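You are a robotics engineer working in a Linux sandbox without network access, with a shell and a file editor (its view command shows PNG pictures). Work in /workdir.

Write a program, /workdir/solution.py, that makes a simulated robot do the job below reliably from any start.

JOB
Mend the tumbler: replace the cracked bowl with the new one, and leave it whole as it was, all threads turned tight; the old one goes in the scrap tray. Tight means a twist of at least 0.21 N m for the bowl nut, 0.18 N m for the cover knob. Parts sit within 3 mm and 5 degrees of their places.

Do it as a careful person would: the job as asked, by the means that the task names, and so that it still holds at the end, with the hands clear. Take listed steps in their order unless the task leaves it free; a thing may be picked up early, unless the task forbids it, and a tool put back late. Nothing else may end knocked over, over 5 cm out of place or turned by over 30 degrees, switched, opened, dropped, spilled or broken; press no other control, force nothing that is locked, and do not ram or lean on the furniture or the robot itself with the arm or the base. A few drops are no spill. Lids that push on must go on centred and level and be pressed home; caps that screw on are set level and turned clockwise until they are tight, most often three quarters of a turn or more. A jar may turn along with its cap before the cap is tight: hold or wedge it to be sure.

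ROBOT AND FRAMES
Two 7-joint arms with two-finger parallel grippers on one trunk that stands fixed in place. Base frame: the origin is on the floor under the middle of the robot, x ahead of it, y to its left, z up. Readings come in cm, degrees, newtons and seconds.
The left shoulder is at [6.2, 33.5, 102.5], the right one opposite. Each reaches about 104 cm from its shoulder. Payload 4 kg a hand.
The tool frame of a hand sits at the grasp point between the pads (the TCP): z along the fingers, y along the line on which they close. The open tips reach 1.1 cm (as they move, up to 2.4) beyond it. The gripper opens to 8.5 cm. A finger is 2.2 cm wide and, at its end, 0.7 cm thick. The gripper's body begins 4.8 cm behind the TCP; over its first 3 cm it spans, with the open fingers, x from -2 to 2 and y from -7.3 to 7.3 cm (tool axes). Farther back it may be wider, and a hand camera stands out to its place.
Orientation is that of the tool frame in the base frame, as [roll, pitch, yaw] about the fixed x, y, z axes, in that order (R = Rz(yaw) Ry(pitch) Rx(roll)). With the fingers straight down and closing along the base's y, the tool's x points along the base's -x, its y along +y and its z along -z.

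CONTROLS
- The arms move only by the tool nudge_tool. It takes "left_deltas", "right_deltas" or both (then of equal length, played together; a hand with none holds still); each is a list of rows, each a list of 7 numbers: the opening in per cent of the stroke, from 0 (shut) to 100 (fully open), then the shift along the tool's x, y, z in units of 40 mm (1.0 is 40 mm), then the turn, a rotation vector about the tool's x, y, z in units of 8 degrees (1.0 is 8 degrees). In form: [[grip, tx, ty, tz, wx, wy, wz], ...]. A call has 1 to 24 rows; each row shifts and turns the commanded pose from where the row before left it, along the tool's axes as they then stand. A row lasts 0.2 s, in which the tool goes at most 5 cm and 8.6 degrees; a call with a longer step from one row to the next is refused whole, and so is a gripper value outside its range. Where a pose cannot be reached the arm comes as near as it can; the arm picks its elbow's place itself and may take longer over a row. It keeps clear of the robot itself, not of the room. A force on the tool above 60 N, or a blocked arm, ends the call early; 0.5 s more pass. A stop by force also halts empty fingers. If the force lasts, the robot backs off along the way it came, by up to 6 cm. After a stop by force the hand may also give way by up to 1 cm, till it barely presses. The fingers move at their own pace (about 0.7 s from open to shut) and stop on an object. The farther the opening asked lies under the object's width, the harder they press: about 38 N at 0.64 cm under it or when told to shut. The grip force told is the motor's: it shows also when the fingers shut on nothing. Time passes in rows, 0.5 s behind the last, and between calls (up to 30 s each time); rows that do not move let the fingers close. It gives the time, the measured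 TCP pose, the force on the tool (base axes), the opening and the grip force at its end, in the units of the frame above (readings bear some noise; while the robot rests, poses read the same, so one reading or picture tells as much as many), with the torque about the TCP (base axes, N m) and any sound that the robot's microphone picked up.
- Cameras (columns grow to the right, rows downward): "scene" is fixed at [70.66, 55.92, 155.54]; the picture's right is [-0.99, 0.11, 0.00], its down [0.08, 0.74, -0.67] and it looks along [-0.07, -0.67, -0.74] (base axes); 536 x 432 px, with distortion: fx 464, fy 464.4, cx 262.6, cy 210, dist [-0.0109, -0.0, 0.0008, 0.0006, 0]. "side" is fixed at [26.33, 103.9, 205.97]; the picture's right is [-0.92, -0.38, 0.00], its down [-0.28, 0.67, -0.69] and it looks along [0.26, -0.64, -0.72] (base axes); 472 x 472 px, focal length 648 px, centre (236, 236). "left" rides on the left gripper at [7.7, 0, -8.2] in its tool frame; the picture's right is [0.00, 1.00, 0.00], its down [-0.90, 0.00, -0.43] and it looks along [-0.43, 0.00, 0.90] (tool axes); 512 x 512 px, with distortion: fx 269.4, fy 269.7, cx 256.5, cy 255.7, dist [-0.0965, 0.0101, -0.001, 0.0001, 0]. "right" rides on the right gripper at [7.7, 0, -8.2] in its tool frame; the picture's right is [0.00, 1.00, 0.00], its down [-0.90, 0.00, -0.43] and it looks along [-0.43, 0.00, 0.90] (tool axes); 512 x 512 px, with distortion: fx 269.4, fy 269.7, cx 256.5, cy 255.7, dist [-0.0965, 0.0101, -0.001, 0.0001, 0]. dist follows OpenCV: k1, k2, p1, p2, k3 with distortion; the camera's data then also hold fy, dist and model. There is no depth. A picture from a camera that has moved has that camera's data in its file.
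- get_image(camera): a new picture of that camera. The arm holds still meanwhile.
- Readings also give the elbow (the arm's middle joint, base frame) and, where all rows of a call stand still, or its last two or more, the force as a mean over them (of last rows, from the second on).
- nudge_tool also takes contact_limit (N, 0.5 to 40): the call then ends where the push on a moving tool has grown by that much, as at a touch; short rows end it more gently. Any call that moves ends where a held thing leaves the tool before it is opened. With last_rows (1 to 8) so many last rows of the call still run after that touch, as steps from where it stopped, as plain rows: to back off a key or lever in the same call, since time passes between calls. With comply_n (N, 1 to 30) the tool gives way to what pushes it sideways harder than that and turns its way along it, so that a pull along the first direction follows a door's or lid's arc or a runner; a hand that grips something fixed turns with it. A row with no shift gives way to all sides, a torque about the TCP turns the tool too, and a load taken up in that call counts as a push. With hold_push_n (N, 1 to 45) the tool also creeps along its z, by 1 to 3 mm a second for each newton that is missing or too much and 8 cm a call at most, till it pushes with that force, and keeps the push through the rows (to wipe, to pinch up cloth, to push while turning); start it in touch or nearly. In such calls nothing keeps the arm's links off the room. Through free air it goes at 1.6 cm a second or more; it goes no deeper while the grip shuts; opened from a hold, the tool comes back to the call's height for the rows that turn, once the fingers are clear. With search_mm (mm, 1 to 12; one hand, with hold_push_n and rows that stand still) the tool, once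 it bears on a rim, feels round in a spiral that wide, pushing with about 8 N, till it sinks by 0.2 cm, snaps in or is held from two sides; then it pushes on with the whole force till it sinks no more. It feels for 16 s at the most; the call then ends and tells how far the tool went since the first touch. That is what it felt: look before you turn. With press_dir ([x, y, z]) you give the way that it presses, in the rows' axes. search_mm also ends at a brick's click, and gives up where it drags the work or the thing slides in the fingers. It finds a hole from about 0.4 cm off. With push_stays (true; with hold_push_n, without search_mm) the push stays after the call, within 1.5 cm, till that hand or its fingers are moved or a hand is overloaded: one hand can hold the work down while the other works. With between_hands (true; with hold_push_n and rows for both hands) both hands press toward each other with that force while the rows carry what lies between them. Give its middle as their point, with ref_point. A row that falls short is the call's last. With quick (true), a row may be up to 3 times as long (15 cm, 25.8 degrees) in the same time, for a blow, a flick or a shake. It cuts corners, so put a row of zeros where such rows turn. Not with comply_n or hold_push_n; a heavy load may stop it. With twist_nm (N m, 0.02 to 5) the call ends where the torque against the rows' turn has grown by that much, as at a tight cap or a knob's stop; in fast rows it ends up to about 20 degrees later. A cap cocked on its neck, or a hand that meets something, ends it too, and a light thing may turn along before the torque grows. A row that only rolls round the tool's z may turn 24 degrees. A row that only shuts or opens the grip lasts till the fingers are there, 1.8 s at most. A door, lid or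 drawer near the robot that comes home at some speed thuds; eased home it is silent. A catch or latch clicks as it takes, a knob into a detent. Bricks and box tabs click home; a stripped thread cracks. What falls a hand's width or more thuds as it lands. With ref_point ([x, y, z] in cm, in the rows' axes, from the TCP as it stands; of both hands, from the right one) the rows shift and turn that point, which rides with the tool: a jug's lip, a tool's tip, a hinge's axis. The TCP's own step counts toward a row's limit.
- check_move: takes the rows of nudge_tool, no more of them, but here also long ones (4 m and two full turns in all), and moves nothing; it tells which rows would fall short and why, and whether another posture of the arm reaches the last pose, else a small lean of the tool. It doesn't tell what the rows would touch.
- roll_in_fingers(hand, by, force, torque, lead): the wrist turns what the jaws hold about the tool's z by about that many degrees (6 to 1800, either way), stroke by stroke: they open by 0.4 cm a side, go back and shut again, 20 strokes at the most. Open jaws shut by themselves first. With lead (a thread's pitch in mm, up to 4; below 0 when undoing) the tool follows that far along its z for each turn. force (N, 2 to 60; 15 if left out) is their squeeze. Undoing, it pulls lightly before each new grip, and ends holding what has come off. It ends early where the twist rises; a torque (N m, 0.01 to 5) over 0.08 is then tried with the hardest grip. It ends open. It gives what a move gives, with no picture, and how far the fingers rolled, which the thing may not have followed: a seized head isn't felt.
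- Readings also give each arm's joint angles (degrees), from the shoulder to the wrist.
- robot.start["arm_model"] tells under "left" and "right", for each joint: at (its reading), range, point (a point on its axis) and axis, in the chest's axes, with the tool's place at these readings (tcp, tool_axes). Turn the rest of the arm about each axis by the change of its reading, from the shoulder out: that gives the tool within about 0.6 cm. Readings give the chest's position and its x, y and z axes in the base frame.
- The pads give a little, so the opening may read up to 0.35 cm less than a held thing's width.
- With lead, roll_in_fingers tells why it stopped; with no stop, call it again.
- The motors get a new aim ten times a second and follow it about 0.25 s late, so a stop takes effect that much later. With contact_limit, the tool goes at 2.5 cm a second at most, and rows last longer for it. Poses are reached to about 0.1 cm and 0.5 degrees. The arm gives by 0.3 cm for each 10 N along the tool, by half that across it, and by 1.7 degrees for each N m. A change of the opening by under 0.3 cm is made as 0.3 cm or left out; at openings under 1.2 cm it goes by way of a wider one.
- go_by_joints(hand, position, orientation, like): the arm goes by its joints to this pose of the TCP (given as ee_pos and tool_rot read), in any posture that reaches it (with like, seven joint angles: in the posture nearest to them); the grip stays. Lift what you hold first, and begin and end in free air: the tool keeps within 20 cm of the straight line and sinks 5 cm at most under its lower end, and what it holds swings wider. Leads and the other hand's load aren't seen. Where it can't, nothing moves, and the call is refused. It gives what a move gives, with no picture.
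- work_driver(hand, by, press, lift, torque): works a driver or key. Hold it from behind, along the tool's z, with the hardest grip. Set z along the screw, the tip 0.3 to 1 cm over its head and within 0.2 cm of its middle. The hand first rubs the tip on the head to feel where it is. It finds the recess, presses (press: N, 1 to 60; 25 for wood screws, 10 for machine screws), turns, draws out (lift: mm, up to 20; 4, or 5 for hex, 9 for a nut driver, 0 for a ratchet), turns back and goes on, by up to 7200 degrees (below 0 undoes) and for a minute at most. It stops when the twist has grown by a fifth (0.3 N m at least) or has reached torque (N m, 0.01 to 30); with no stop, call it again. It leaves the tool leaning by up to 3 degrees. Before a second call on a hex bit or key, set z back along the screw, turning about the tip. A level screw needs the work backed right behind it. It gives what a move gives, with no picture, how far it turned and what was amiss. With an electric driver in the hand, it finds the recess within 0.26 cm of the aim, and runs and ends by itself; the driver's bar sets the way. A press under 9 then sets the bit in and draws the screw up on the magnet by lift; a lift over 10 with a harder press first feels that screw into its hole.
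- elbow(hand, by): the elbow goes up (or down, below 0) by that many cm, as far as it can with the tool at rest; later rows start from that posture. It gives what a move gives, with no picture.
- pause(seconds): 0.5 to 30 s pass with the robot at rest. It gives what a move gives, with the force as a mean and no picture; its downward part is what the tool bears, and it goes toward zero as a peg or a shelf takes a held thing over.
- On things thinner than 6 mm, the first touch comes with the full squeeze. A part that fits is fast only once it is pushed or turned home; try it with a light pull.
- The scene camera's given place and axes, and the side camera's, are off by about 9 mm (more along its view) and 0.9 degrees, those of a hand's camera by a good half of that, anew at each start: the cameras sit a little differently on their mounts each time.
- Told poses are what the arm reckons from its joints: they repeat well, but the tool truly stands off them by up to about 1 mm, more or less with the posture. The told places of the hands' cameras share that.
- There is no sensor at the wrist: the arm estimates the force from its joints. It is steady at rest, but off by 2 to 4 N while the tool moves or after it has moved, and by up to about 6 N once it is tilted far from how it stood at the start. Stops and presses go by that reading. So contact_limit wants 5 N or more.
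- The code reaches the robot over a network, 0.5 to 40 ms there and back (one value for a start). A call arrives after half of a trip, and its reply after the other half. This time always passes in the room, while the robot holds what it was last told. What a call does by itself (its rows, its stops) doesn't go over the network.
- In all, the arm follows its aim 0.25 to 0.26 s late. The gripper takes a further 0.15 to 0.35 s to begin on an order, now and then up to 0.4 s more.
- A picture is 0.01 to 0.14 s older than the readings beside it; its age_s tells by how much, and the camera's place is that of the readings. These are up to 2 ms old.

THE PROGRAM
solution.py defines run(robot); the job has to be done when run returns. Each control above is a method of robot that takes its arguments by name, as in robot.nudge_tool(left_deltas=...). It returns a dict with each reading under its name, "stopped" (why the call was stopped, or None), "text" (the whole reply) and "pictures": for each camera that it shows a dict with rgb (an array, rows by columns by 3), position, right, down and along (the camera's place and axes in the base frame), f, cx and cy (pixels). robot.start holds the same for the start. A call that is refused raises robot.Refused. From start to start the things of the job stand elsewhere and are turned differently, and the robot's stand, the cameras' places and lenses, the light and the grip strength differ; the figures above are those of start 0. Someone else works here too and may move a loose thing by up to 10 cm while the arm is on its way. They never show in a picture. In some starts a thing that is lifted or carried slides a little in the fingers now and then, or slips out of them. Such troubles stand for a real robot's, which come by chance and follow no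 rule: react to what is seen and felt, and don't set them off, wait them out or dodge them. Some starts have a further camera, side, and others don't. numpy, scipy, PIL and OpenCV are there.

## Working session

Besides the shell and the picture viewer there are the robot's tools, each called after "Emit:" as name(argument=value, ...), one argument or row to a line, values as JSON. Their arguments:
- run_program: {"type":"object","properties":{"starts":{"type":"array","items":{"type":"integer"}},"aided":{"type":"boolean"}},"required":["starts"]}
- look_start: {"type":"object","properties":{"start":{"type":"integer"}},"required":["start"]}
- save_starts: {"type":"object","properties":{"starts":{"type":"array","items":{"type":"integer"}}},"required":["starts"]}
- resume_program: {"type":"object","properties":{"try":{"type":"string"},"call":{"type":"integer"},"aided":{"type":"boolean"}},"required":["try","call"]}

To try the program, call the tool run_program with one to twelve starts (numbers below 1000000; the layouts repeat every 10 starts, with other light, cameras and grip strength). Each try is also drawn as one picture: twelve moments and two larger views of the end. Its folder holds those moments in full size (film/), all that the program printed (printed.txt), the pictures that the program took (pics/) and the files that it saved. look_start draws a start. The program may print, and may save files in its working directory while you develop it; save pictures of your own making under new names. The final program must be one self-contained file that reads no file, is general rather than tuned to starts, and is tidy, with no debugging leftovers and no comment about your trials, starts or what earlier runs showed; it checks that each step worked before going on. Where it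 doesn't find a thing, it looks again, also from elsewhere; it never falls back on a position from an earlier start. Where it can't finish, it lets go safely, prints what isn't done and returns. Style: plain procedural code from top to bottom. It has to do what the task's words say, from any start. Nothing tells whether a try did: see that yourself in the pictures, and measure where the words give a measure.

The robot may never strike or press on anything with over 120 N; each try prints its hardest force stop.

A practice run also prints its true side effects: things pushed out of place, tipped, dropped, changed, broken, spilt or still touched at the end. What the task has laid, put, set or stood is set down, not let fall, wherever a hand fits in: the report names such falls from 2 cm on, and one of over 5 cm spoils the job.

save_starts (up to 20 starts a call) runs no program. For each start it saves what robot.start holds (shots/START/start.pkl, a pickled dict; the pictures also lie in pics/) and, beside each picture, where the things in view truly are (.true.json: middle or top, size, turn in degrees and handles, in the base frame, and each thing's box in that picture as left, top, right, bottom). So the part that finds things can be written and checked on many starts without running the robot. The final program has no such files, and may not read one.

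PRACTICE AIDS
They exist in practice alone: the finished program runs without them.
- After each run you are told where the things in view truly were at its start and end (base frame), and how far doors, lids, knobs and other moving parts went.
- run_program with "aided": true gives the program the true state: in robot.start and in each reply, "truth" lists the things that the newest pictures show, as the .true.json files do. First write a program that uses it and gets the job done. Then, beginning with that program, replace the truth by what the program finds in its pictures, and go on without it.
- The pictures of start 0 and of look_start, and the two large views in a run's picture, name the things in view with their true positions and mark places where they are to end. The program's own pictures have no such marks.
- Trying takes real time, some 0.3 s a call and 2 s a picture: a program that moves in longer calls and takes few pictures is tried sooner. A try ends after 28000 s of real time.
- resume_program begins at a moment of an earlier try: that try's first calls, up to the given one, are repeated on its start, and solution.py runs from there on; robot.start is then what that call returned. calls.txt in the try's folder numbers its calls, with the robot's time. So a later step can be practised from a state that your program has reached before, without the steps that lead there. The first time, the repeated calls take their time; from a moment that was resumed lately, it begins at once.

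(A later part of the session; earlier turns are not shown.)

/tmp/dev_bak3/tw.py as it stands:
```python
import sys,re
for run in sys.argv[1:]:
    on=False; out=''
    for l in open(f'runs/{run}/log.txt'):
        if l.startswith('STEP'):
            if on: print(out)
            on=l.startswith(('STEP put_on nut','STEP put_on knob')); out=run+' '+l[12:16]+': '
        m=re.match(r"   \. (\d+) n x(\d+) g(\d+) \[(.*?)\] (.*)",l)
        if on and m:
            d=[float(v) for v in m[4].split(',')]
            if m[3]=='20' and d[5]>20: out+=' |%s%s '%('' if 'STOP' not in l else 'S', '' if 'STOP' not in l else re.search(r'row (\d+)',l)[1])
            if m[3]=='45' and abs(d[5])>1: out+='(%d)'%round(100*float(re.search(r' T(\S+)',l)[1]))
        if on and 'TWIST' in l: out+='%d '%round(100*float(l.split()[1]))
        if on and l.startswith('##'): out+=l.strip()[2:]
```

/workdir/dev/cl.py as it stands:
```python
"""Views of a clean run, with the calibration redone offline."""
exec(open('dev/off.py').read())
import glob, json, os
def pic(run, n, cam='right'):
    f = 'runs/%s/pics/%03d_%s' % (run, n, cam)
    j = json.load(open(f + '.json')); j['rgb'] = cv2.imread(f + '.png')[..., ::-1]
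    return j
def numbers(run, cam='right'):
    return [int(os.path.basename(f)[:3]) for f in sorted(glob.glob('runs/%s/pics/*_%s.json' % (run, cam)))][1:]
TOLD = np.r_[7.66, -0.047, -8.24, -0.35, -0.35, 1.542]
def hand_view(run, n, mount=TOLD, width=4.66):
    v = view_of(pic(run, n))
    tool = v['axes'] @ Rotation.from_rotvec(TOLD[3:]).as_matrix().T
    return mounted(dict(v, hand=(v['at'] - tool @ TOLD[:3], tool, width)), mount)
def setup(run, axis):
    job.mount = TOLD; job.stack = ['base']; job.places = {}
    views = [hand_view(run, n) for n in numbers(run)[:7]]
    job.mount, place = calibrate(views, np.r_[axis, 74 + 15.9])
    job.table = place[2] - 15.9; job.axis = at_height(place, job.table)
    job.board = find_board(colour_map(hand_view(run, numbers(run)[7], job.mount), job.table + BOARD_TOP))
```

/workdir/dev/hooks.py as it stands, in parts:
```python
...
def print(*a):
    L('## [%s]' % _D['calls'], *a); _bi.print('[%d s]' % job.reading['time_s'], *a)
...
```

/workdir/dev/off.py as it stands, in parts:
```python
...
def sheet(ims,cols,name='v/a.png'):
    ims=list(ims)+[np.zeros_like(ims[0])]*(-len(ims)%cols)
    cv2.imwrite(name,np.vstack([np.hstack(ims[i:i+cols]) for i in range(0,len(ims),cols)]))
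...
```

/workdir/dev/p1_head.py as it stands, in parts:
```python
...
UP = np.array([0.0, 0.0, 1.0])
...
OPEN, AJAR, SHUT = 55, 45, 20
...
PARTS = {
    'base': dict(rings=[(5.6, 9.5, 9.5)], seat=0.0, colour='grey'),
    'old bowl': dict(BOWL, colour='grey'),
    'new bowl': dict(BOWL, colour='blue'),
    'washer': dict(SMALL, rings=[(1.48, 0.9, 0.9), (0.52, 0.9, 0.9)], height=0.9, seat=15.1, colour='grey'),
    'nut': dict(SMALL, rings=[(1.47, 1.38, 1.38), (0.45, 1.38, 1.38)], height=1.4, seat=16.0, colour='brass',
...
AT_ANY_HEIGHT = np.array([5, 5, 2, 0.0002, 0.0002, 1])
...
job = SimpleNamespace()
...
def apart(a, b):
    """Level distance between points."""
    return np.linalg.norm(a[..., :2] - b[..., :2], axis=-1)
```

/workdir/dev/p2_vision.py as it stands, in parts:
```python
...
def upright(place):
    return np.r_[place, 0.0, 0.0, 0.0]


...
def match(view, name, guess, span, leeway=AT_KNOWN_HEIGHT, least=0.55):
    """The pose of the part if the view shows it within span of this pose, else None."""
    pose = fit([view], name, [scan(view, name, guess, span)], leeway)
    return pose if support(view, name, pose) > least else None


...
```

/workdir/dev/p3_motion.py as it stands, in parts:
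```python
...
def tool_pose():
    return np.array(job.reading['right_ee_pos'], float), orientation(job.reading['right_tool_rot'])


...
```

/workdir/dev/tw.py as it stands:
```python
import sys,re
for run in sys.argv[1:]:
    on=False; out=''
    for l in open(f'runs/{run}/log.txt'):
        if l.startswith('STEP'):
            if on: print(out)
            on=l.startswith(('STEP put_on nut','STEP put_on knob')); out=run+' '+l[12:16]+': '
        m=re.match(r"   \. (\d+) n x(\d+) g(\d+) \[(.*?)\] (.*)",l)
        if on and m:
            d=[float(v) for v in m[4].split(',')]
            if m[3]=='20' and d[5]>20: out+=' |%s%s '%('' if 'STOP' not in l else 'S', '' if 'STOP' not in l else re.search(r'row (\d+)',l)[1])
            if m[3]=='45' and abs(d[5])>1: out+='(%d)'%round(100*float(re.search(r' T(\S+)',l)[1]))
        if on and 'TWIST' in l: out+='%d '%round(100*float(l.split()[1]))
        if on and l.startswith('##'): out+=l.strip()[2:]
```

View /workdir/v/a.png

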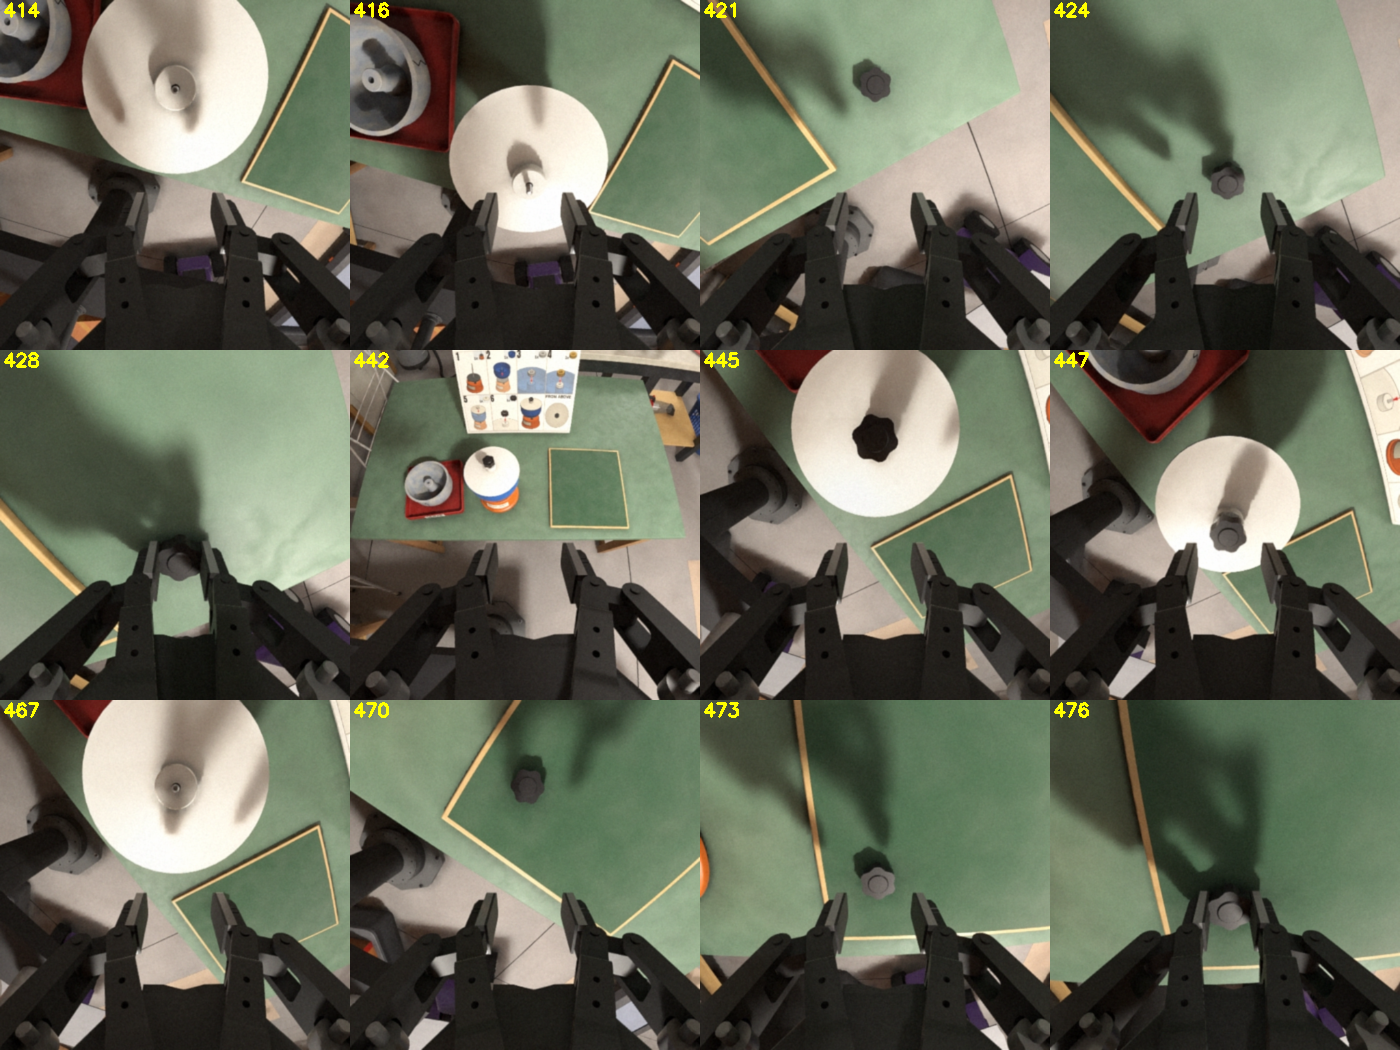

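```bash
cd /workdir && cat > dev/t25.py <<'EOF'
exec(open('dev/cl.py').read())
for run, axis in (('024_start9841', [70.2, -12.1]), ('023_start62', [66.4, -14.6])):
    setup(run, axis); print(run, job.axis)
    for n in numbers(run)[7:]:
        v = hand_view(run, n, job.mount)
        if apart(v['at'], job.axis) > 1.5: continue
        out = []
        for name in ('base', 'washer', 'nut', 'knob', 'cover', 'new bowl'):
            p = match(v, name, upright(job.axis + PARTS[name]['seat'] * UP), 0.6, AT_ANY_HEIGHT, least=0.8)
            if p is not None: out.append('%s %s' % (name, (p[:2] - job.axis[:2]).round(2)))
        print(' ', n, out)
EOF
python3 dev/t25.py; python3 dev/tw.py 022_start45 022_start46 022_start47 022_start49 | cut -c1-330
```

```text
024_start9841 [ 70.193 -12.194  74.184]
  30 ['knob [ 0.04 -0.01]', 'cover [0.03 0.  ]']
  101 ['cover [ 0.01 -0.03]']
  122 ['washer [ 0.01 -0.03]', 'nut [-0.02 -0.02]', 'cover [ 0.   -0.03]', 'new bowl [ 0.01 -0.02]']
  186 ['washer [-0.  0.]', 'nut [-0. -0.]', 'cover [0.   0.01]', 'new bowl [0.   0.02]']
  205 ['washer [ 0.04 -0.02]', 'nut [ 0.04 -0.  ]', 'cover [0.04 0.01]', 'new bowl [0.05 0.01]']
  235 ['base [ 0.03 -0.05]']
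  258 ['washer [ 0.1  -0.07]', 'nut [ 0.11 -0.05]', 'cover [ 0.12 -0.02]', 'new bowl [ 0.12 -0.03]']
  262 ['washer [ 0.1  -0.05]', 'nut [ 0.1  -0.04]', 'cover [ 0.12 -0.  ]', 'new bowl [ 0.12 -0.01]']
  282 ['washer [-0.01 -0.07]', 'nut [-0.01 -0.08]', 'cover [0.11 0.01]', 'new bowl [0.11 0.01]']
  286 ['washer [-0.01 -0.08]', 'nut [-0.01 -0.09]', 'cover [ 0.12 -0.  ]', 'new bowl [ 0.12 -0.  ]']
  374 ['nut [ 0.   -0.03]', 'cover [ 0.1  -0.05]', 'new bowl [ 0.11 -0.05]']
  378 ['washer [ 0.01 -0.02]', 'nut [-0.01 -0.  ]', 'cover [ 0.1  -0.03]', 'new bowl [ 0.11 -0.02]']
  395 ['cover [0.1  0.01]']
  400 ['cover [ 0.07 -0.01]']
  475 ['knob [-0.06 -0.37]']
023_start62 [ 66.353 -14.495  74.095]
  29 ['knob [0.07 0.01]']
  101 ['cover [ 0.01 -0.01]']
  122 ['washer [ 0.1  -0.03]', 'nut [ 0.09 -0.02]', 'cover [0.1  0.01]', 'new bowl [0.11 0.01]']
  184 ['washer [0.02 0.01]', 'nut [0.02 0.03]', 'cover [0.04 0.05]', 'new bowl [0.05 0.06]']
  202 ['washer [-0.   -0.06]', 'nut [ 0.01 -0.05]', 'cover [ 0.02 -0.02]', 'new bowl [ 0.03 -0.01]']
  232 ['base [ 0.02 -0.06]']
  254 ['washer [-0.18 -0.07]', 'nut [-0.17 -0.05]', 'cover [-0.12 -0.02]', 'new bowl [-0.14 -0.  ]']
  258 ['washer [-0.17 -0.12]', 'nut [-0.09 -0.06]', 'cover [-0.04 -0.06]', 'new bowl [-0.14 -0.06]']
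  280 ['washer [-0.07 -0.17]', 'nut [-0.11 -0.13]', 'cover [-0.06 -0.11]', 'new bowl [-0.16 -0.11]']
  284 ['washer [-0.08 -0.05]', 'nut [-0.09 -0.03]', 'cover [-0.06 -0.  ]', 'new bowl [-0.15 -0.  ]']
  314 ['washer [ 0.05 -0.09]', 'nut [0.02 0.  ]', 'cover [ 0.07 -0.  ]', 'new bowl [-0.01 -0.01]']
  403 ['nut [-0.01 -0.12]', 'cover [-0.04 -0.13]', 'new bowl [-0.1  -0.12]']
  407 ['washer [-0.05 -0.13]', 'nut [-0.06 -0.12]', 'cover [-0.09 -0.14]', 'new bowl [-0.14 -0.13]']
  427 ['cover [ 0.02 -0.08]']
  431 ['cover [-0.03 -0.12]']
  526 ['knob [ 0.21 -0.08]']
022_start45 nut :  | -1 (14) | -7 (20) | -9 (0) |S6 (-12)16 14 -13 5 (28) | 19 (2)0 -3 -15 -4 (15) | 8 (7) | 6 (15) | 8 (17) |S4 (16)23 6 21 24 23 18 13 41 26 37 29 6 29  [338] The nut is tight: 0.25 N m.
022_start45 knob:  | -15 (9) | -13 (26) | -9 (9) | -11 (3) | -15 (3) | -4 (18) | -7 (13) |S11 (12)32 21 32 27 48 44 35 39 44 13 40 19  [439] The knob is tight: 0.35 N m.
022_start46 nut :  | 4 (4) | 2 (6) | 9 (7) | 11 (3) | 9 (14) | -1 (7) | -1 (4) |S11 (11)22 24 33 30 34 23 28 37 36 12 41 38  [318] The nut is tight: 0.31 N m.
022_start46 knob:  | 6 (10) | 6 (6) | -5 (16) | 9 (2) | 0 (12) | 6 (11) | 11 (9) |S12 (1)35 38 30 40 17 42 46 21 22 39 27 22  [418] The knob is tight: 0.30 N m.
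022_start47 nut :  | -3 (0) | -3 (-20) |S2 (-3)7 19 1 -2 (-5) | -8 (-12) | 3 (3) | -4 (-5) | 5 (-13) | 16 (-15) |S8 (-2)32 56 30 36 3 36 28 23 46 36 32 48  [322] The nut is tight: 0.32 N m.
022_start47 knob:  | -4 (-5) | 11 (-6) | -6 (-19) |S2 (-12)-2 9 0 12 (1) | 1 (0) | -13 (0) | -7 (0) | -2 (1) |S10 (-8)31 54 50 40 32 29 55 32 36 61 39 29  [431] The knob is tight: 0.39 N m.
022_start49 nut :  | 4 (0) | -2 (-5) | -3 (8) | -2 (-1) | 1 (-4) | 4 (-16) | 3 (-2) |S11 (-1)23 37 34 33 32 20 20 25 38 28 13 30  [311] The nut is tight: 0.25 N m.
022_start49 knob:  | 10 (-16) | -3 (-4) | -5 (2) | 7 (-6) | 1 (-8) | 5 (-6) | 12 (2) |S12 (4)24 24 41 36 23 36 48 29 22 49 20 28  [412] The knob is tight: 0.32 N m.
```

Emit:
run_program(
  starts=[40110,51221,62332,73443,84554,95665,106776,217887,328998,439009,540115,651229],
)

```text
start 40110: the program ran to its end; ended at 915 s after 453 calls; force stops 0; side effects: none; picture: runs/025_start40110/film.png
truly, at the start (base frame, cm): vibratory tumbler base middle [68.4, -13.6, 84.3], turned -85.0 degrees; new bowl middle [63.5, -35.1, 78.4], turned -175.0 degrees; tumbler cover middle [68.4, -13.6, 91.7], turned -85.0 degrees; cover knob middle [68.4, -13.6, 94.4], turned -85.0 degrees; cracked bowl middle [68.4, -13.6, 87.0], turned -85.0 degrees; scrap tray top [63.1, 14.2, 74.4], turned -96.0 degrees; scrap tray middle [63.1, 14.2, 75.3], turned -96.0 degrees
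truly, at the end (base frame, cm): vibratory tumbler base middle [68.4, -13.7, 84.3], turned -85.0 degrees; new bowl middle [68.4, -13.7, 87.0], turned -152.0 degrees; spacer washer middle [68.4, -13.7, 89.5], turned -83.0 degrees; tumbler cover middle [68.5, -13.7, 91.7], turned -85.0 degrees; bowl nut middle [68.4, -13.7, 90.7], turned -30.0 degrees; cover knob middle [68.4, -13.7, 94.4], turned -58.0 degrees; cracked bowl middle [63.1, 14.0, 77.9], turned -63.0 degrees; scrap tray top [63.1, 14.2, 74.4], turned -96.0 degrees; tumbler parts board middle [66.6, -44.8, 74.4], turned -87.0 degrees
The nut is tight: 0.30 N m.
The knob is tight: 0.38 N m.
The tumbler is mended and the cracked bowl is in the tray.

start 51221: the program ran to its end; ended at 1004 s after 492 calls; force stops 0; side effects: none; picture: runs/025_start51221/film.png
truly, at the start (base frame, cm): vibratory tumbler base middle [70.2, -12.1, 84.3], turned -34.0 degrees; new bowl middle [58.8, -52.4, 78.4], turned 60.0 degrees; tumbler cover middle [70.2, -12.1, 91.7], turned -34.0 degrees; cover knob middle [70.2, -12.1, 94.4], turned -34.0 degrees; cracked bowl middle [70.2, -12.1, 87.0], turned -34.0 degrees; scrap tray top [70.6, 15.6, 74.4], turned -86.0 degrees; tumbler parts board middle [68.2, -42.8, 74.4], turned -88.0 degrees
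truly, at the end (base frame, cm): vibratory tumbler base middle [70.2, -12.1, 84.3], turned -32.0 degrees; new bowl middle [70.1, -12.1, 87.0], turned 97.0 degrees; spacer washer middle [70.1, -12.1, 89.5], turned -34.0 degrees; tumbler cover middle [70.2, -12.0, 91.7], turned -32.0 degrees; bowl nut middle [70.2, -12.1, 90.7], turned -37.0 degrees; cover knob middle [70.2, -12.1, 94.4], turned -61.0 degrees; cracked bowl middle [70.9, 15.5, 77.9], turned -14.0 degrees; scrap tray top [70.6, 15.6, 74.4], turned -86.0 degrees; tumbler parts board middle [68.2, -42.8, 74.4], turned -88.0 degrees
Setback: the hand caught on something as it rose.
The nut is tight: 0.31 N m.
The knob is tight: 0.42 N m.
The tumbler is mended and the cracked bowl is in the tray.

start 62332: the program ran to its end; ended at 900 s after 458 calls; force stops 0; side effects: none; picture: runs/025_start62332/film.png
truly, at the start (base frame, cm): vibratory tumbler base middle [66.4, -14.6, 84.3], turned -105.0 degrees; new bowl middle [73.7, -40.1, 78.4], turned 81.0 degrees; tumbler cover middle [66.4, -14.6, 91.7], turned -105.0 degrees; cover knob middle [66.4, -14.6, 94.4], turned -105.0 degrees; cracked bowl middle [66.4, -14.6, 87.0], turned -105.0 degrees; scrap tray top [71.1, 11.3, 74.4], turned -77.0 degrees
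truly, at the end (base frame, cm): vibratory tumbler base middle [66.3, -14.5, 84.3], turned -109.0 degrees; new bowl middle [66.4, -14.4, 87.0], turned 98.0 degrees; spacer washer middle [66.2, -14.5, 89.5], turned -109.0 degrees; tumbler cover middle [66.4, -14.5, 91.7], turned -109.0 degrees; bowl nut middle [66.3, -14.5, 90.7], turned -51.0 degrees; cover knob middle [66.3, -14.5, 94.4], turned -86.0 degrees; cracked bowl middle [71.5, 11.1, 77.9], turned -88.0 degrees; scrap tray top [71.1, 11.3, 74.4], turned -77.0 degrees; tumbler parts board middle [72.9, -42.8, 74.4], turned -81.0 degrees
Setback: the fingers met something above the new bowl.
The nut is tight: 0.31 N m.
The knob is tight: 0.33 N m.
The tumbler is mended and the cracked bowl is in the tray.

start 73443: the program ran to its end; ended at 1035 s after 508 calls; force stops 0; side effects: none; picture: runs/025_start73443/film.png
truly, at the start (base frame, cm): vibratory tumbler base middle [69.8, -11.2, 84.3], turned -93.0 degrees; new bowl middle [59.2, -40.2, 78.4], turned 66.0 degrees; tumbler cover middle [69.8, -11.2, 91.7], turned -93.0 degrees; cover knob middle [69.8, -11.2, 94.4], turned -93.0 degrees; cracked bowl middle [69.8, -11.2, 87.0], turned -93.0 degrees; scrap tray top [64.3, 13.8, 74.4], turned -86.0 degrees; scrap tray middle [64.3, 13.8, 75.3], turned -86.0 degrees
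truly, at the end (base frame, cm): vibratory tumbler base middle [69.9, -11.2, 84.3], turned -93.0 degrees; new bowl middle [69.9, -11.1, 87.0], turned 92.0 degrees; spacer washer middle [69.9, -11.2, 89.5], turned -96.0 degrees; tumbler cover middle [69.9, -11.1, 91.7], turned -89.0 degrees; cover knob middle [69.9, -11.2, 94.4], turned -77.0 degrees; cracked bowl middle [64.6, 13.7, 77.9], turned -74.0 degrees; scrap tray top [64.3, 13.8, 74.4], turned -86.0 degrees; tumbler parts board middle [67.9, -38.3, 74.4], turned -85.0 degrees
Setback: the washer slipped out of the fingers.
The nut is tight: 0.28 N m.
Setback: the knob slipped out of the fingers.
The knob is tight: 0.30 N m.
The tumbler is mended and the cracked bowl is in the tray.

start 84554: the program ran to its end; ended at 951 s after 475 calls; force stops 0; side effects: none; picture: runs/025_start84554/film.png
truly, at the start (base frame, cm): vibratory tumbler base middle [62.0, -6.5, 84.3], turned -57.0 degrees; new bowl middle [58.9, -31.7, 78.4], turned -91.0 degrees; tumbler cover middle [62.0, -6.5, 91.7], turned -57.0 degrees; cover knob middle [62.0, -6.5, 94.4], turned -57.0 degrees; cracked bowl middle [62.0, -6.5, 87.0], turned -57.0 degrees; scrap tray top [63.6, 16.8, 74.4], turned -98.0 degrees; scrap tray middle [63.6, 16.8, 75.3], turned -98.0 degrees
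truly, at the end (base frame, cm): vibratory tumbler base middle [62.0, -6.5, 84.3], turned -57.0 degrees; new bowl middle [61.9, -6.5, 87.0], turned -67.0 degrees; spacer washer middle [62.0, -6.6, 89.5], turned -55.0 degrees; tumbler cover middle [62.0, -6.5, 91.7], turned -51.0 degrees; cover knob middle [62.0, -6.5, 94.4], turned -32.0 degrees; cracked bowl middle [63.8, 17.1, 77.9], turned -41.0 degrees; scrap tray top [63.6, 16.8, 74.4], turned -98.0 degrees; tumbler parts board middle [69.7, -38.4, 74.4], turned -89.0 degrees
The nut is tight: 0.31 N m.
Setback: the cover slipped out of the fingers.
The knob is tight: 0.38 N m.
The tumbler is mended and the cracked bowl is in the tray.

start 95665: the program ran to its end; ended at 882 s after 377 calls; force stops 0; side effects: none; picture: runs/025_start95665/film.png
truly, at the start (base frame, cm): vibratory tumbler base middle [68.0, -18.4, 84.3], turned -88.0 degrees; new bowl middle [65.5, -57.7, 78.4], turned 103.0 degrees; tumbler cover middle [68.0, -18.4, 91.7], turned -88.0 degrees; cover knob middle [68.0, -18.4, 94.4], turned -88.0 degrees; cracked bowl middle [68.0, -18.4, 87.0], turned -88.0 degrees; scrap tray top [75.5, 11.7, 74.4], turned -86.0 degrees
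truly, at the end (base frame, cm): vibratory tumbler base middle [68.0, -18.4, 84.3], turned -88.0 degrees; new bowl middle [65.5, -57.7, 78.4], turned 103.0 degrees; tumbler cover middle [63.6, -39.1, 76.7], turned -153.0 degrees; bowl nut middle [75.1, -45.9, 75.6], turned -22.0 degrees; cover knob middle [56.0, -4.1, 74.9], turned 19.0 degrees; cracked bowl middle [68.0, -18.4, 87.0], turned -88.0 degrees; scrap tray top [75.5, 11.7, 74.4], turned -86.0 degrees; tumbler parts board middle [73.5, -47.2, 74.4], turned -91.0 degrees
Setback: the cover slipped out of the fingers.
Setback: the washer slipped out of the fingers.
Setback: the washer is nowhere to be seen.
Setback: the washer is nowhere to be seen.
Setback: the washer is nowhere to be seen.
Setback: the fingers did not close on the washer.
Setback: the washer is nowhere to be seen.
Setback: the washer is nowhere to be seen.
Setback: the washer is nowhere to be seen.
Not done: take off the washer; take off the cracked bowl; put the cracked bowl in the tray; put on the new bowl; put on the washer; screw the nut tight; put on the cover; screw the knob tight; check that the cracked bowl is still in the tray.

start 106776: the program ran to its end; ended at 951 s after 509 calls; force stops 0; side effects: none; picture: runs/025_start106776/film.png
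truly, at the start (base frame, cm): vibratory tumbler base middle [68.3, -15.9, 84.3], turned -68.0 degrees; new bowl middle [63.3, -49.5, 78.4], turned 43.0 degrees; tumbler cover middle [68.3, -15.9, 91.7], turned -68.0 degrees; cover knob middle [68.3, -15.9, 94.4], turned -68.0 degrees; cracked bowl middle [68.3, -15.9, 87.0], turned -68.0 degrees; scrap tray top [72.9, 10.3, 74.4], turned -115.0 degrees
truly, at the end (base frame, cm): vibratory tumbler base middle [68.3, -15.9, 84.3], turned -68.0 degrees; new bowl middle [68.4, -15.9, 87.0], turned 74.0 degrees; spacer washer middle [68.4, -15.8, 89.5], turned -67.0 degrees; tumbler cover middle [68.4, -16.0, 91.7], turned -67.0 degrees; bowl nut middle [68.3, -15.9, 90.7], turned -8.0 degrees; cover knob middle [68.3, -15.9, 94.4], turned -46.0 degrees; cracked bowl middle [73.2, 10.5, 77.9], turned -50.0 degrees; scrap tray top [72.9, 10.3, 74.4], turned -115.0 degrees; tumbler parts board middle [72.7, -47.5, 74.4], turned -84.0 degrees
The nut is tight: 0.29 N m.
The knob is tight: 0.36 N m.
The tumbler is mended and the cracked bowl is in the tray.

start 217887: the program ran to its end; ended at 987 s after 509 calls; force stops 0; side effects: none; picture: runs/025_start217887/film.png
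truly, at the start (base frame, cm): vibratory tumbler base middle [61.5, -4.3, 84.3], turned -107.0 degrees; new bowl middle [63.0, -42.3, 78.4], turned -53.0 degrees; tumbler cover middle [61.5, -4.3, 91.7], turned -107.0 degrees; cover knob middle [61.5, -4.3, 94.4], turned -107.0 degrees; cracked bowl middle [61.5, -4.3, 87.0], turned -107.0 degrees; scrap tray top [63.5, 20.8, 74.4], turned -73.0 degrees
truly, at the end (base frame, cm): vibratory tumbler base middle [61.5, -4.2, 84.3], turned -107.0 degrees; new bowl middle [61.5, -4.3, 87.0], turned -10.0 degrees; spacer washer middle [61.5, -4.2, 89.5], turned -136.0 degrees; tumbler cover middle [61.6, -4.2, 91.7], turned -107.0 degrees; bowl nut middle [61.5, -4.2, 90.7], turned -44.0 degrees; cover knob middle [61.5, -4.2, 94.4], turned -72.0 degrees; cracked bowl middle [63.7, 21.4, 77.9], turned -91.0 degrees; scrap tray top [63.5, 20.8, 74.4], turned -73.0 degrees; tumbler parts board middle [67.0, -33.9, 74.4], turned -89.0 degrees
Setback: the washer slipped out of the fingers.
Setback: the washer slipped out of the fingers.
The nut is tight: 0.34 N m.
The knob is tight: 0.40 N m.
The tumbler is mended and the cracked bowl is in the tray.

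start 328998: the program ran to its end; ended at 886 s after 432 calls; force stops 0; side effects: none; picture: runs/025_start328998/film.png
truly, at the start (base frame, cm): vibratory tumbler base middle [69.5, -13.2, 84.3], turned -88.0 degrees; new bowl middle [74.2, -36.9, 78.4], turned 132.0 degrees; tumbler cover middle [69.5, -13.2, 91.7], turned -88.0 degrees; cover knob middle [69.5, -13.2, 94.4], turned -88.0 degrees; cracked bowl middle [69.5, -13.2, 87.0], turned -88.0 degrees; scrap tray top [71.5, 10.7, 74.4], turned -83.0 degrees
truly, at the end (base frame, cm): vibratory tumbler base middle [69.5, -13.3, 84.3], turned -89.0 degrees; new bowl middle [69.5, -13.2, 87.0], turned 152.0 degrees; spacer washer middle [69.4, -13.3, 89.5], turned -88.0 degrees; tumbler cover middle [69.5, -13.2, 91.7], turned -88.0 degrees; bowl nut middle [69.5, -13.3, 90.7], turned -30.0 degrees; cover knob middle [69.5, -13.3, 94.4], turned -72.0 degrees; cracked bowl middle [71.9, 10.8, 77.9], turned -72.0 degrees; scrap tray top [71.5, 10.7, 74.4], turned -83.0 degrees; tumbler parts board middle [72.9, -45.5, 74.4], turned -91.0 degrees
The nut is tight: 0.26 N m.
The knob is tight: 0.33 N m.
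The tumbler is mended and the cracked bowl is in the tray.

start 439009: the program ran to its end; ended at 881 s after 432 calls; force stops 0; side effects: none; picture: runs/025_start439009/film.png
truly, at the start (base frame, cm): vibratory tumbler base middle [67.9, -15.7, 84.3], turned -123.0 degrees; new bowl middle [65.0, -52.0, 78.4], turned -141.0 degrees; tumbler cover middle [67.9, -15.7, 91.7], turned -123.0 degrees; cover knob middle [67.9, -15.7, 94.4], turned -123.0 degrees; cracked bowl middle [67.9, -15.7, 87.0], turned -123.0 degrees; scrap tray top [75.4, 8.4, 74.4], turned -94.0 degrees
truly, at the end (base frame, cm): vibratory tumbler base middle [67.9, -15.7, 84.3], turned -123.0 degrees; new bowl middle [68.0, -15.6, 87.0], turned -107.0 degrees; spacer washer middle [67.9, -15.7, 89.5], turned -124.0 degrees; tumbler cover middle [68.0, -15.7, 91.7], turned -123.0 degrees; bowl nut middle [67.9, -15.7, 90.7], turned -65.0 degrees; cover knob middle [67.9, -15.7, 94.4], turned -93.0 degrees; cracked bowl middle [75.7, 8.7, 77.9], turned -108.0 degrees; scrap tray top [75.4, 8.4, 74.4], turned -94.0 degrees; tumbler parts board middle [72.5, -42.2, 74.4], turned -93.0 degrees
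The nut is tight: 0.26 N m.
The knob is tight: 0.42 N m.
The tumbler is mended and the cracked bowl is in the tray.

start 540115: the program ran to its end; ended at 952 s after 518 calls; force stops 0; side effects: none; picture: runs/025_start540115/film.png
truly, at the start (base frame, cm): vibratory tumbler base middle [68.0, -18.4, 84.3], turned -88.0 degrees; new bowl middle [65.5, -57.7, 78.4], turned 103.0 degrees; tumbler cover middle [68.0, -18.4, 91.7], turned -88.0 degrees; cover knob middle [68.0, -18.4, 94.4], turned -88.0 degrees; cracked bowl middle [68.0, -18.4, 87.0], turned -88.0 degrees; scrap tray top [75.5, 11.7, 74.4], turned -86.0 degrees; scrap tray middle [75.5, 11.7, 75.3], turned -86.0 degrees
truly, at the end (base frame, cm): vibratory tumbler base middle [68.0, -18.4, 84.3], turned -88.0 degrees; new bowl middle [68.1, -18.3, 87.0], turned 137.0 degrees; spacer washer middle [68.1, -18.3, 89.5], turned -88.0 degrees; tumbler cover middle [68.1, -18.4, 91.7], turned -83.0 degrees; bowl nut middle [68.0, -18.4, 90.7], turned -37.0 degrees; cover knob middle [68.0, -18.4, 94.4], turned -59.0 degrees; cracked bowl middle [75.4, 11.5, 77.9], turned -69.0 degrees; scrap tray top [75.5, 11.7, 74.4], turned -86.0 degrees; tumbler parts board middle [73.5, -47.2, 74.4], turned -91.0 degrees
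The nut is tight: 0.26 N m.
The knob is tight: 0.34 N m.
The tumbler is mended and the cracked bowl is in the tray.

start 651229: the program ran to its end; ended at 932 s after 479 calls; force stops 0; side effects: none; picture: runs/025_start651229/film.png
truly, at the start (base frame, cm): vibratory tumbler base middle [67.9, -15.7, 84.3], turned -123.0 degrees; new bowl middle [65.0, -52.0, 78.4], turned -141.0 degrees; tumbler cover middle [67.9, -15.7, 91.7], turned -123.0 degrees; cover knob middle [67.9, -15.7, 94.4], turned -123.0 degrees; cracked bowl middle [67.9, -15.7, 87.0], turned -123.0 degrees; scrap tray top [75.4, 8.4, 74.4], turned -94.0 degrees
truly, at the end (base frame, cm): vibratory tumbler base middle [67.9, -15.6, 84.3], turned -129.0 degrees; new bowl middle [68.0, -15.6, 87.0], turned -114.0 degrees; tumbler cover middle [68.0, -15.6, 91.7], turned -129.0 degrees; cover knob middle [67.9, -15.6, 94.4], turned -104.0 degrees; cracked bowl middle [75.7, 8.8, 77.9], turned -107.0 degrees; scrap tray top [75.4, 8.4, 74.4], turned -94.0 degrees; tumbler parts board middle [72.5, -42.1, 74.4], turned -93.0 degrees
The nut is tight: 0.29 N m.
The knob is tight: 0.38 N m.
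The tumbler is mended and the cracked bowl is in the tray.
```

View /workdir/runs/025_start95665/film.png

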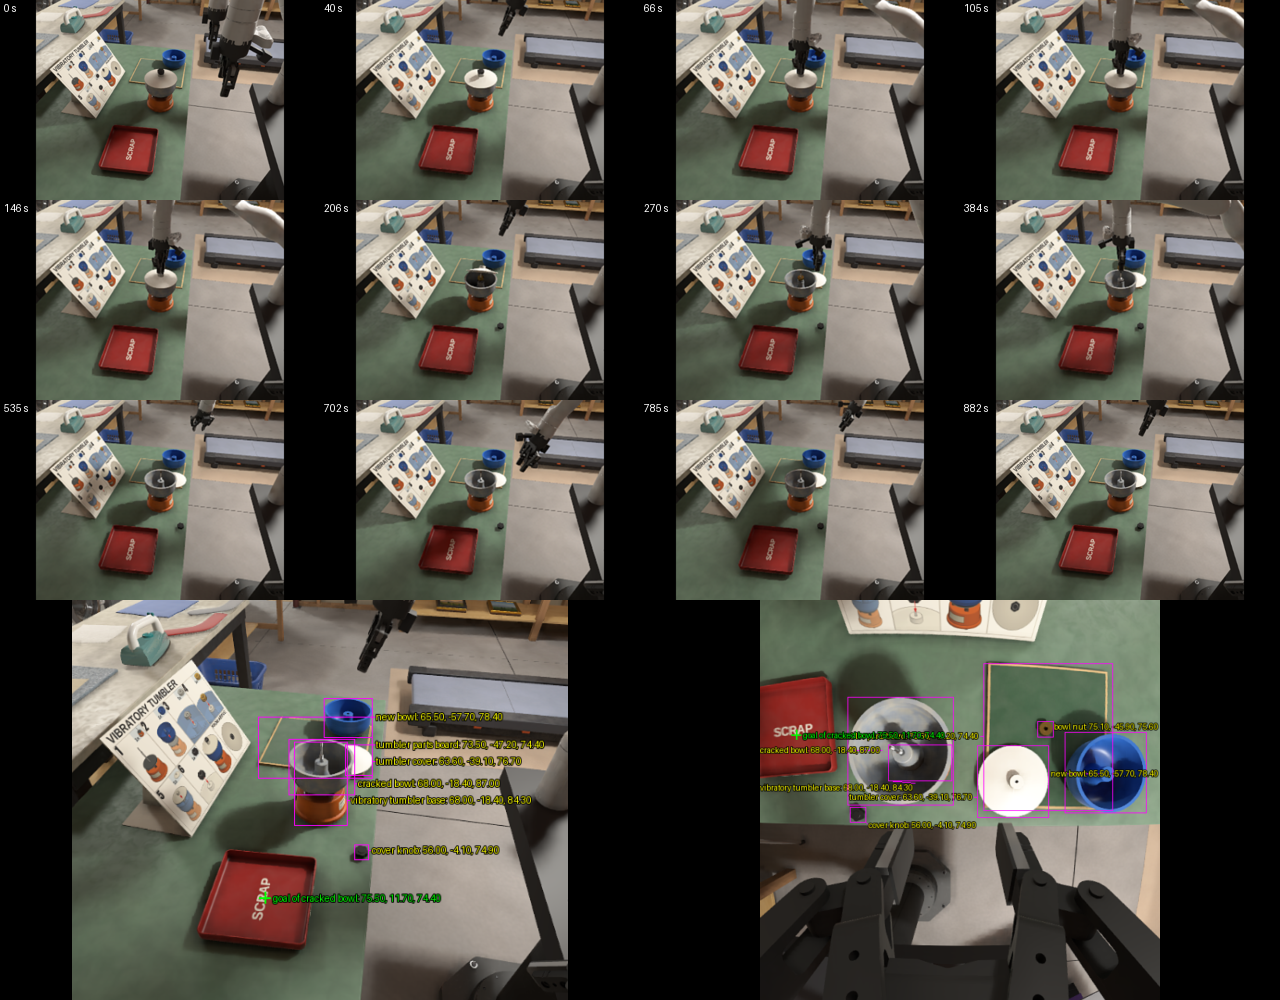

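```bash
cd /workdir && cat > dev/t26.py <<'EOF'
exec(open('dev/cl.py').read())
run = '025_start95665'
setup(run, [68.0, -18.4]); print(job.mount, job.axis)
ns = [n for n in numbers(run) if n > 185]
print(len(ns), ' '.join('%d:%s' % (n, hand_view(run, n, job.mount)['at'].round().astype(int).tolist()) for n in ns[:24]).replace(', ', ','))
ims = []
for n in ns[:16]:
    v = hand_view(run, n, job.mount)
    im = cv2.resize(v['rgb'][..., ::-1].astype(np.uint8), (340, 340)); cv2.putText(im, str(n), (3, 16), 0, 0.6, (0, 255, 255), 2); ims.append(im)
sheet(ims, 4)
EOF
python3 dev/t26.py
```

```text
[ 6.895  0.218 -7.998 -0.351 -0.348  1.533] [ 68.055 -18.343  74.334]
87 208:[42,-27,135] 212:[68,-18,107] 214:[75,-17,106] 223:[42,-23,135] 227:[68,-18,107] 229:[72,-13,107] 231:[66,-35,107] 233:[59,-35,110] 235:[53,-40,110] 237:[67,-40,110] 240:[53,-18,110] 242:[67,-18,111] 244:[53,-62,110] 246:[67,-62,110] 248:[53,6,111] 251:[67,6,111] 254:[42,-31,135] 257:[68,-18,107] 259:[74,-22,107] 261:[66,-35,107] 264:[59,-35,110] 266:[53,-40,110] 268:[67,-40,110] 270:[53,-18,110]
```

View /workdir/v/a.png

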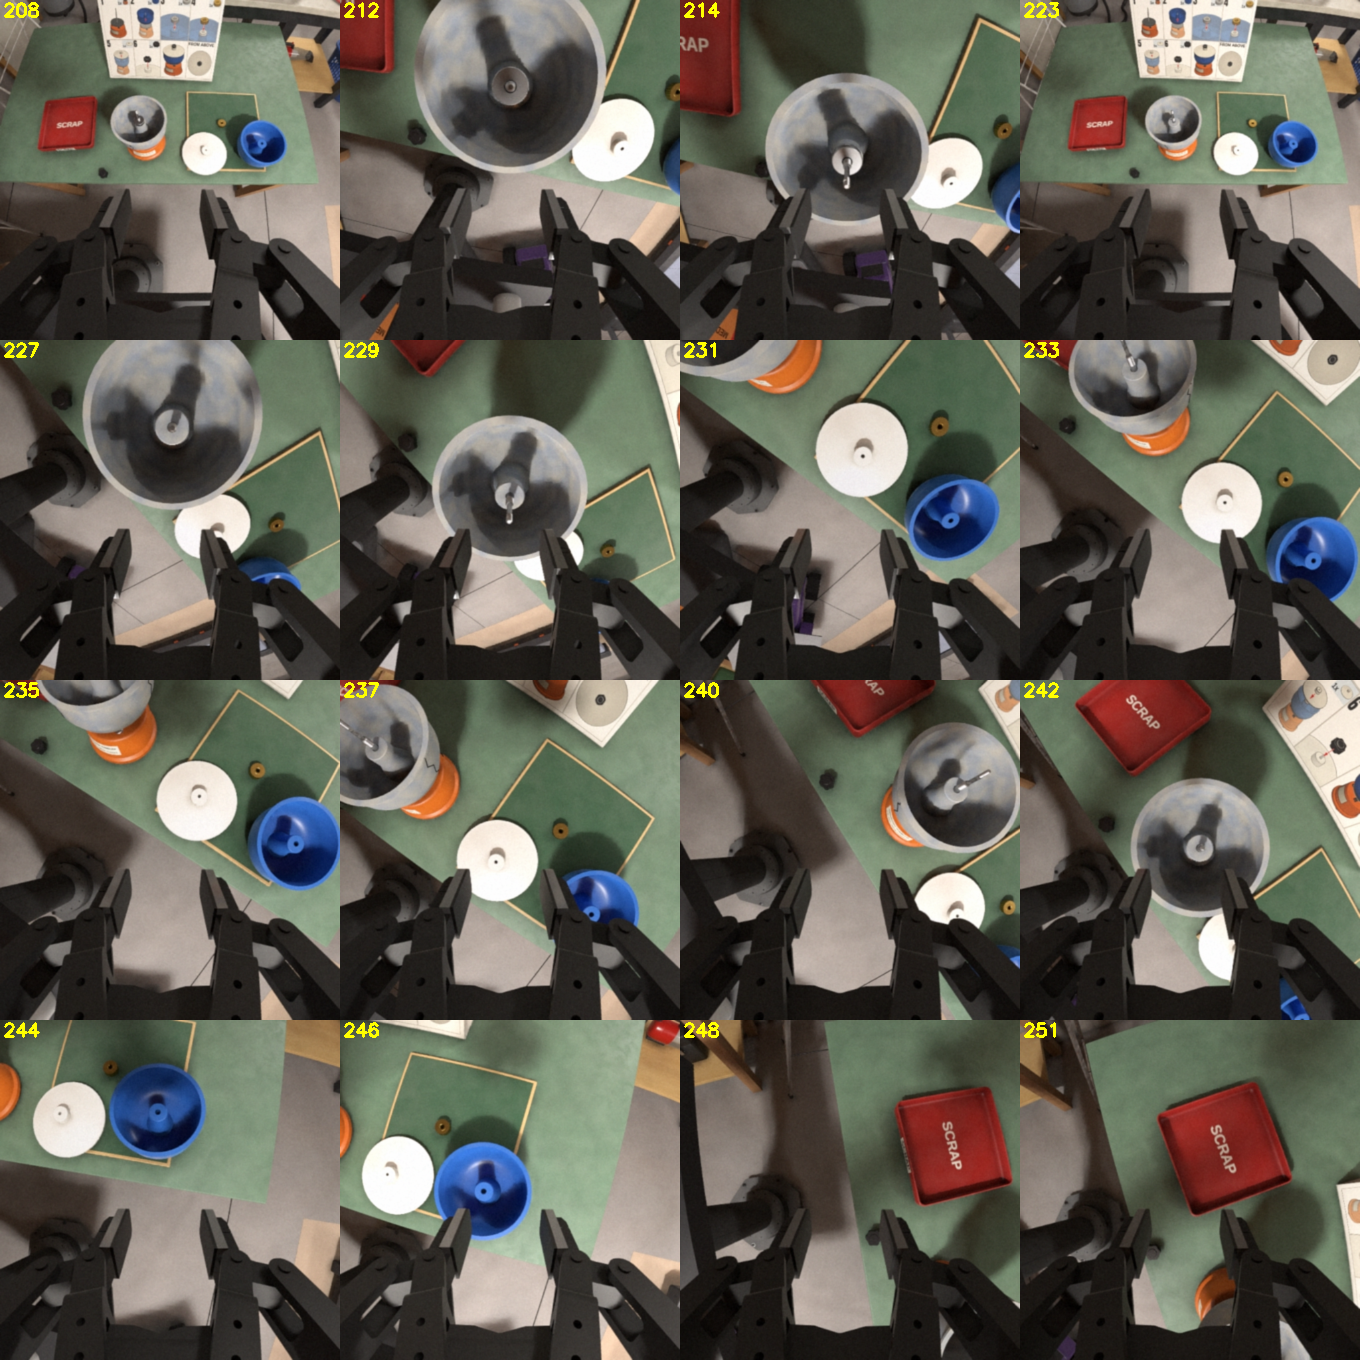

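```bash
cd /workdir && cat > dev/t27.py <<'EOF'
exec(open('dev/cl.py').read())
run = '025_start95665'
setup(run, [68.0, -18.4])
def big(n, box=None, size=600, gamma=0.75):
    im = pic(run, n)['rgb'][..., ::-1].astype(float)
    im = (255 * (im / 255) ** gamma).astype(np.uint8)
    if box: im = im[box[1]:box[1] + box[2], box[0]:box[0] + box[2]]
    im = cv2.resize(im, (size, size), interpolation=cv2.INTER_CUBIC); cv2.putText(im, str(n), (3, 16), 0, 0.6, (0, 255, 255), 2); return im
sheet([big(208, (150, 130, 300)), big(223, (150, 130, 300)), big(235, (40, 0, 420)), big(244, (0, 0, 420))], 2)
ns = [n for n in numbers(run) if n > 300]
print(' '.join('%d:%s' % (n, hand_view(run, n, job.mount)['hand'][0].round().astype(int).tolist()) for n in ns[:22]).replace(', ', ','))
EOF
python3 dev/t27.py; sed -n 186,200p runs/025_start95665/calls.txt | tr '\n' ';'
```

```text
301:[66,-43,100] 303:[53,-21,100] 305:[67,-21,100] 307:[51,-64,100] 309:[65,-64,100] 311:[54,4,100] 317:[66,7,100] 320:[42,-35,124] 323:[65,-12,100] 325:[68,-18,99] 335:[42,-27,124] 338:[61,-20,99] 340:[68,-18,99] 342:[59,-35,99] 344:[56,-35,100] 346:[50,-39,100] 348:[50,-9,87] 352:[64,-39,100] 355:[50,-19,100] 357:[64,-18,100] 359:[51,-60,100] 361:[64,-61,100]
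186 431.1 s nudge_tool;187 431.1 s get_image;188 432.5 s nudge_tool;189 432.5 s get_image;190 434.8 s nudge_tool;191 434.8 s get_image;192 439.2 s nudge_tool;193 439.2 s get_image;194 443.8 s nudge_tool;195 443.8 s get_image;196 448.2 s nudge_tool;197 448.2 s get_image;198 452.9 s nudge_tool;199 452.9 s get_image;200 458.2 s nudge_tool;
```

View /workdir/v/a.png

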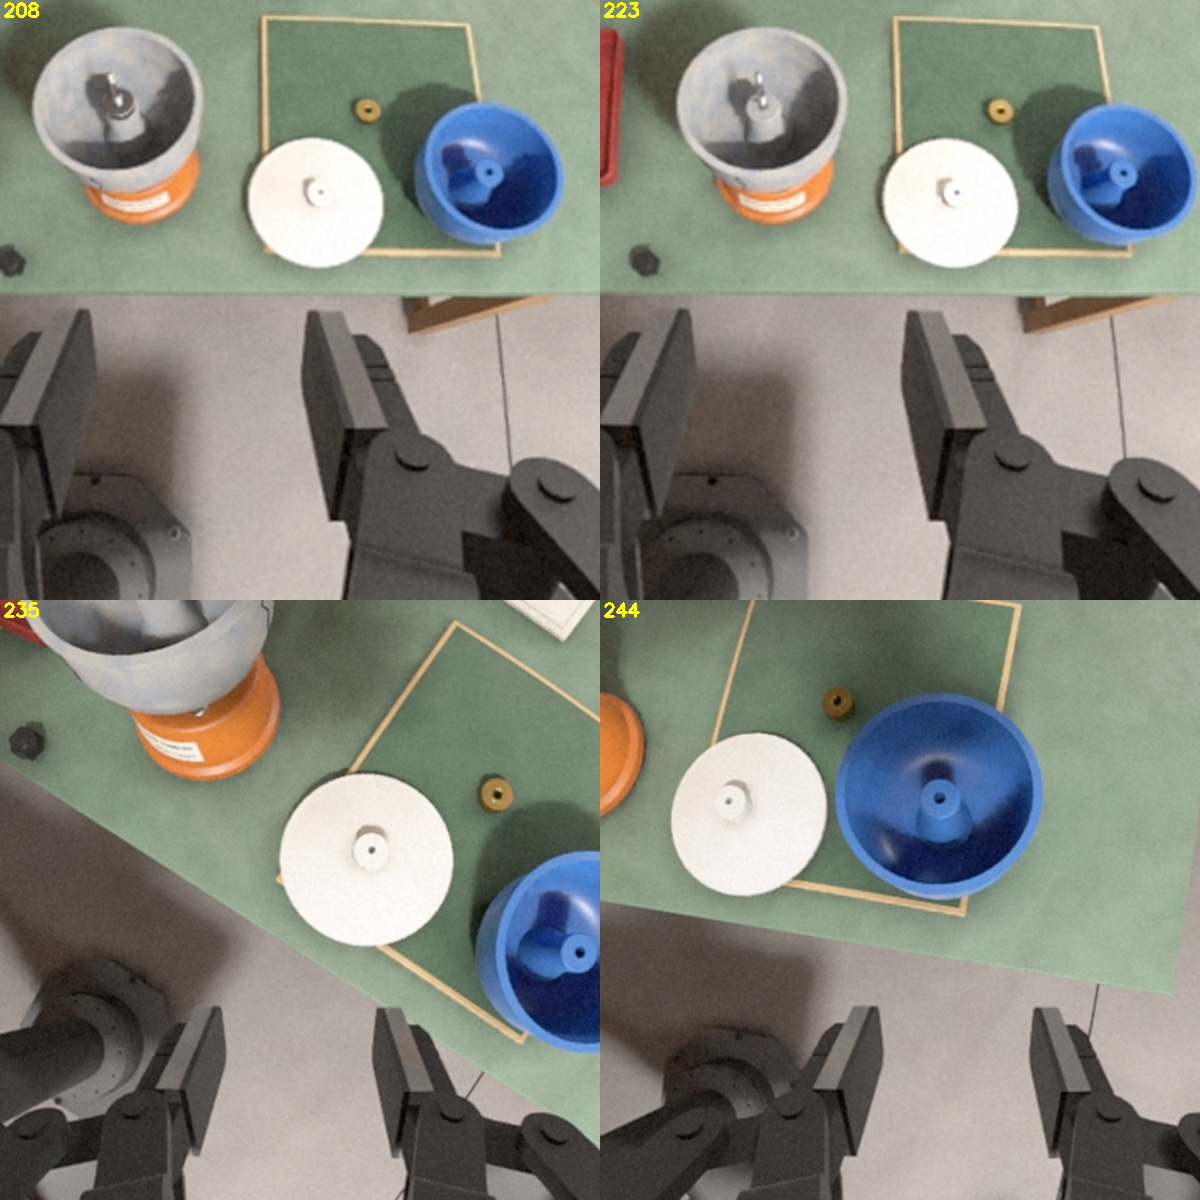

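```bash
cd /workdir && cp solution.py dev/clean_025.py && sed -n 166,182p runs/025_start95665/calls.txt | tr '\n' ';' && cat dev/p1_head.py dev/p2_vision.py dev/p3_motion.py dev/p4_task.py > solution.py && cat >> solution.py <<'EOF'


def run(robot):
    def tell(tag, r):
        t = r.get('truth'); t = t.get('things', t) if isinstance(t, dict) else t
        print(tag, [(x['centre'], x.get('tilt')) for x in t or [] if 'washer' in x['name']])
    job.robot, job.reading, job.held, job.opening = robot, robot.start, None, OPEN
    job.aim = tool_pose()
    print(robot.start['text'][:600])
    for cam in ('scene', 'side', 'left', 'right'):
        try:
            tell(cam, robot.get_image(camera=cam))
        except robot.Refused as e:
            print(cam, e)
    for p, o in (([42, -27, 124], [180, -40, 0]), ([35, -35, 100], [180, -20, 0]), ([35, -45, 100], [180, 10, -40]),
                 ([35, -30, 95], [180, -60, 0]), ([70, -62, 100], [180, -50, 40]), ([62, -70, 100], [180, -30, -50])):
        try:
            robot.go_by_joints(hand='right', position=p, orientation=o)
            tell(str(p), robot.get_image(camera='right'))
        except robot.Refused as e:
            print(p, e)
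EOF
```

```text
166 394.4 s nudge_tool;167 395.5 s nudge_tool;168 398.4 s nudge_tool;169 401.9 s go_by_joints;170 401.9 s get_image;171 404.2 s go_by_joints;172 407.7 s nudge_tool;173 407.7 s get_image;174 408.9 s nudge_tool;175 408.9 s get_image;176 412.7 s nudge_tool;177 414.0 s nudge_tool;178 417.1 s nudge_tool;179 418.8 s nudge_tool;180 420.1 s nudge_tool;181 421.1 s nudge_tool;182 422.8 s nudge_tool;
```

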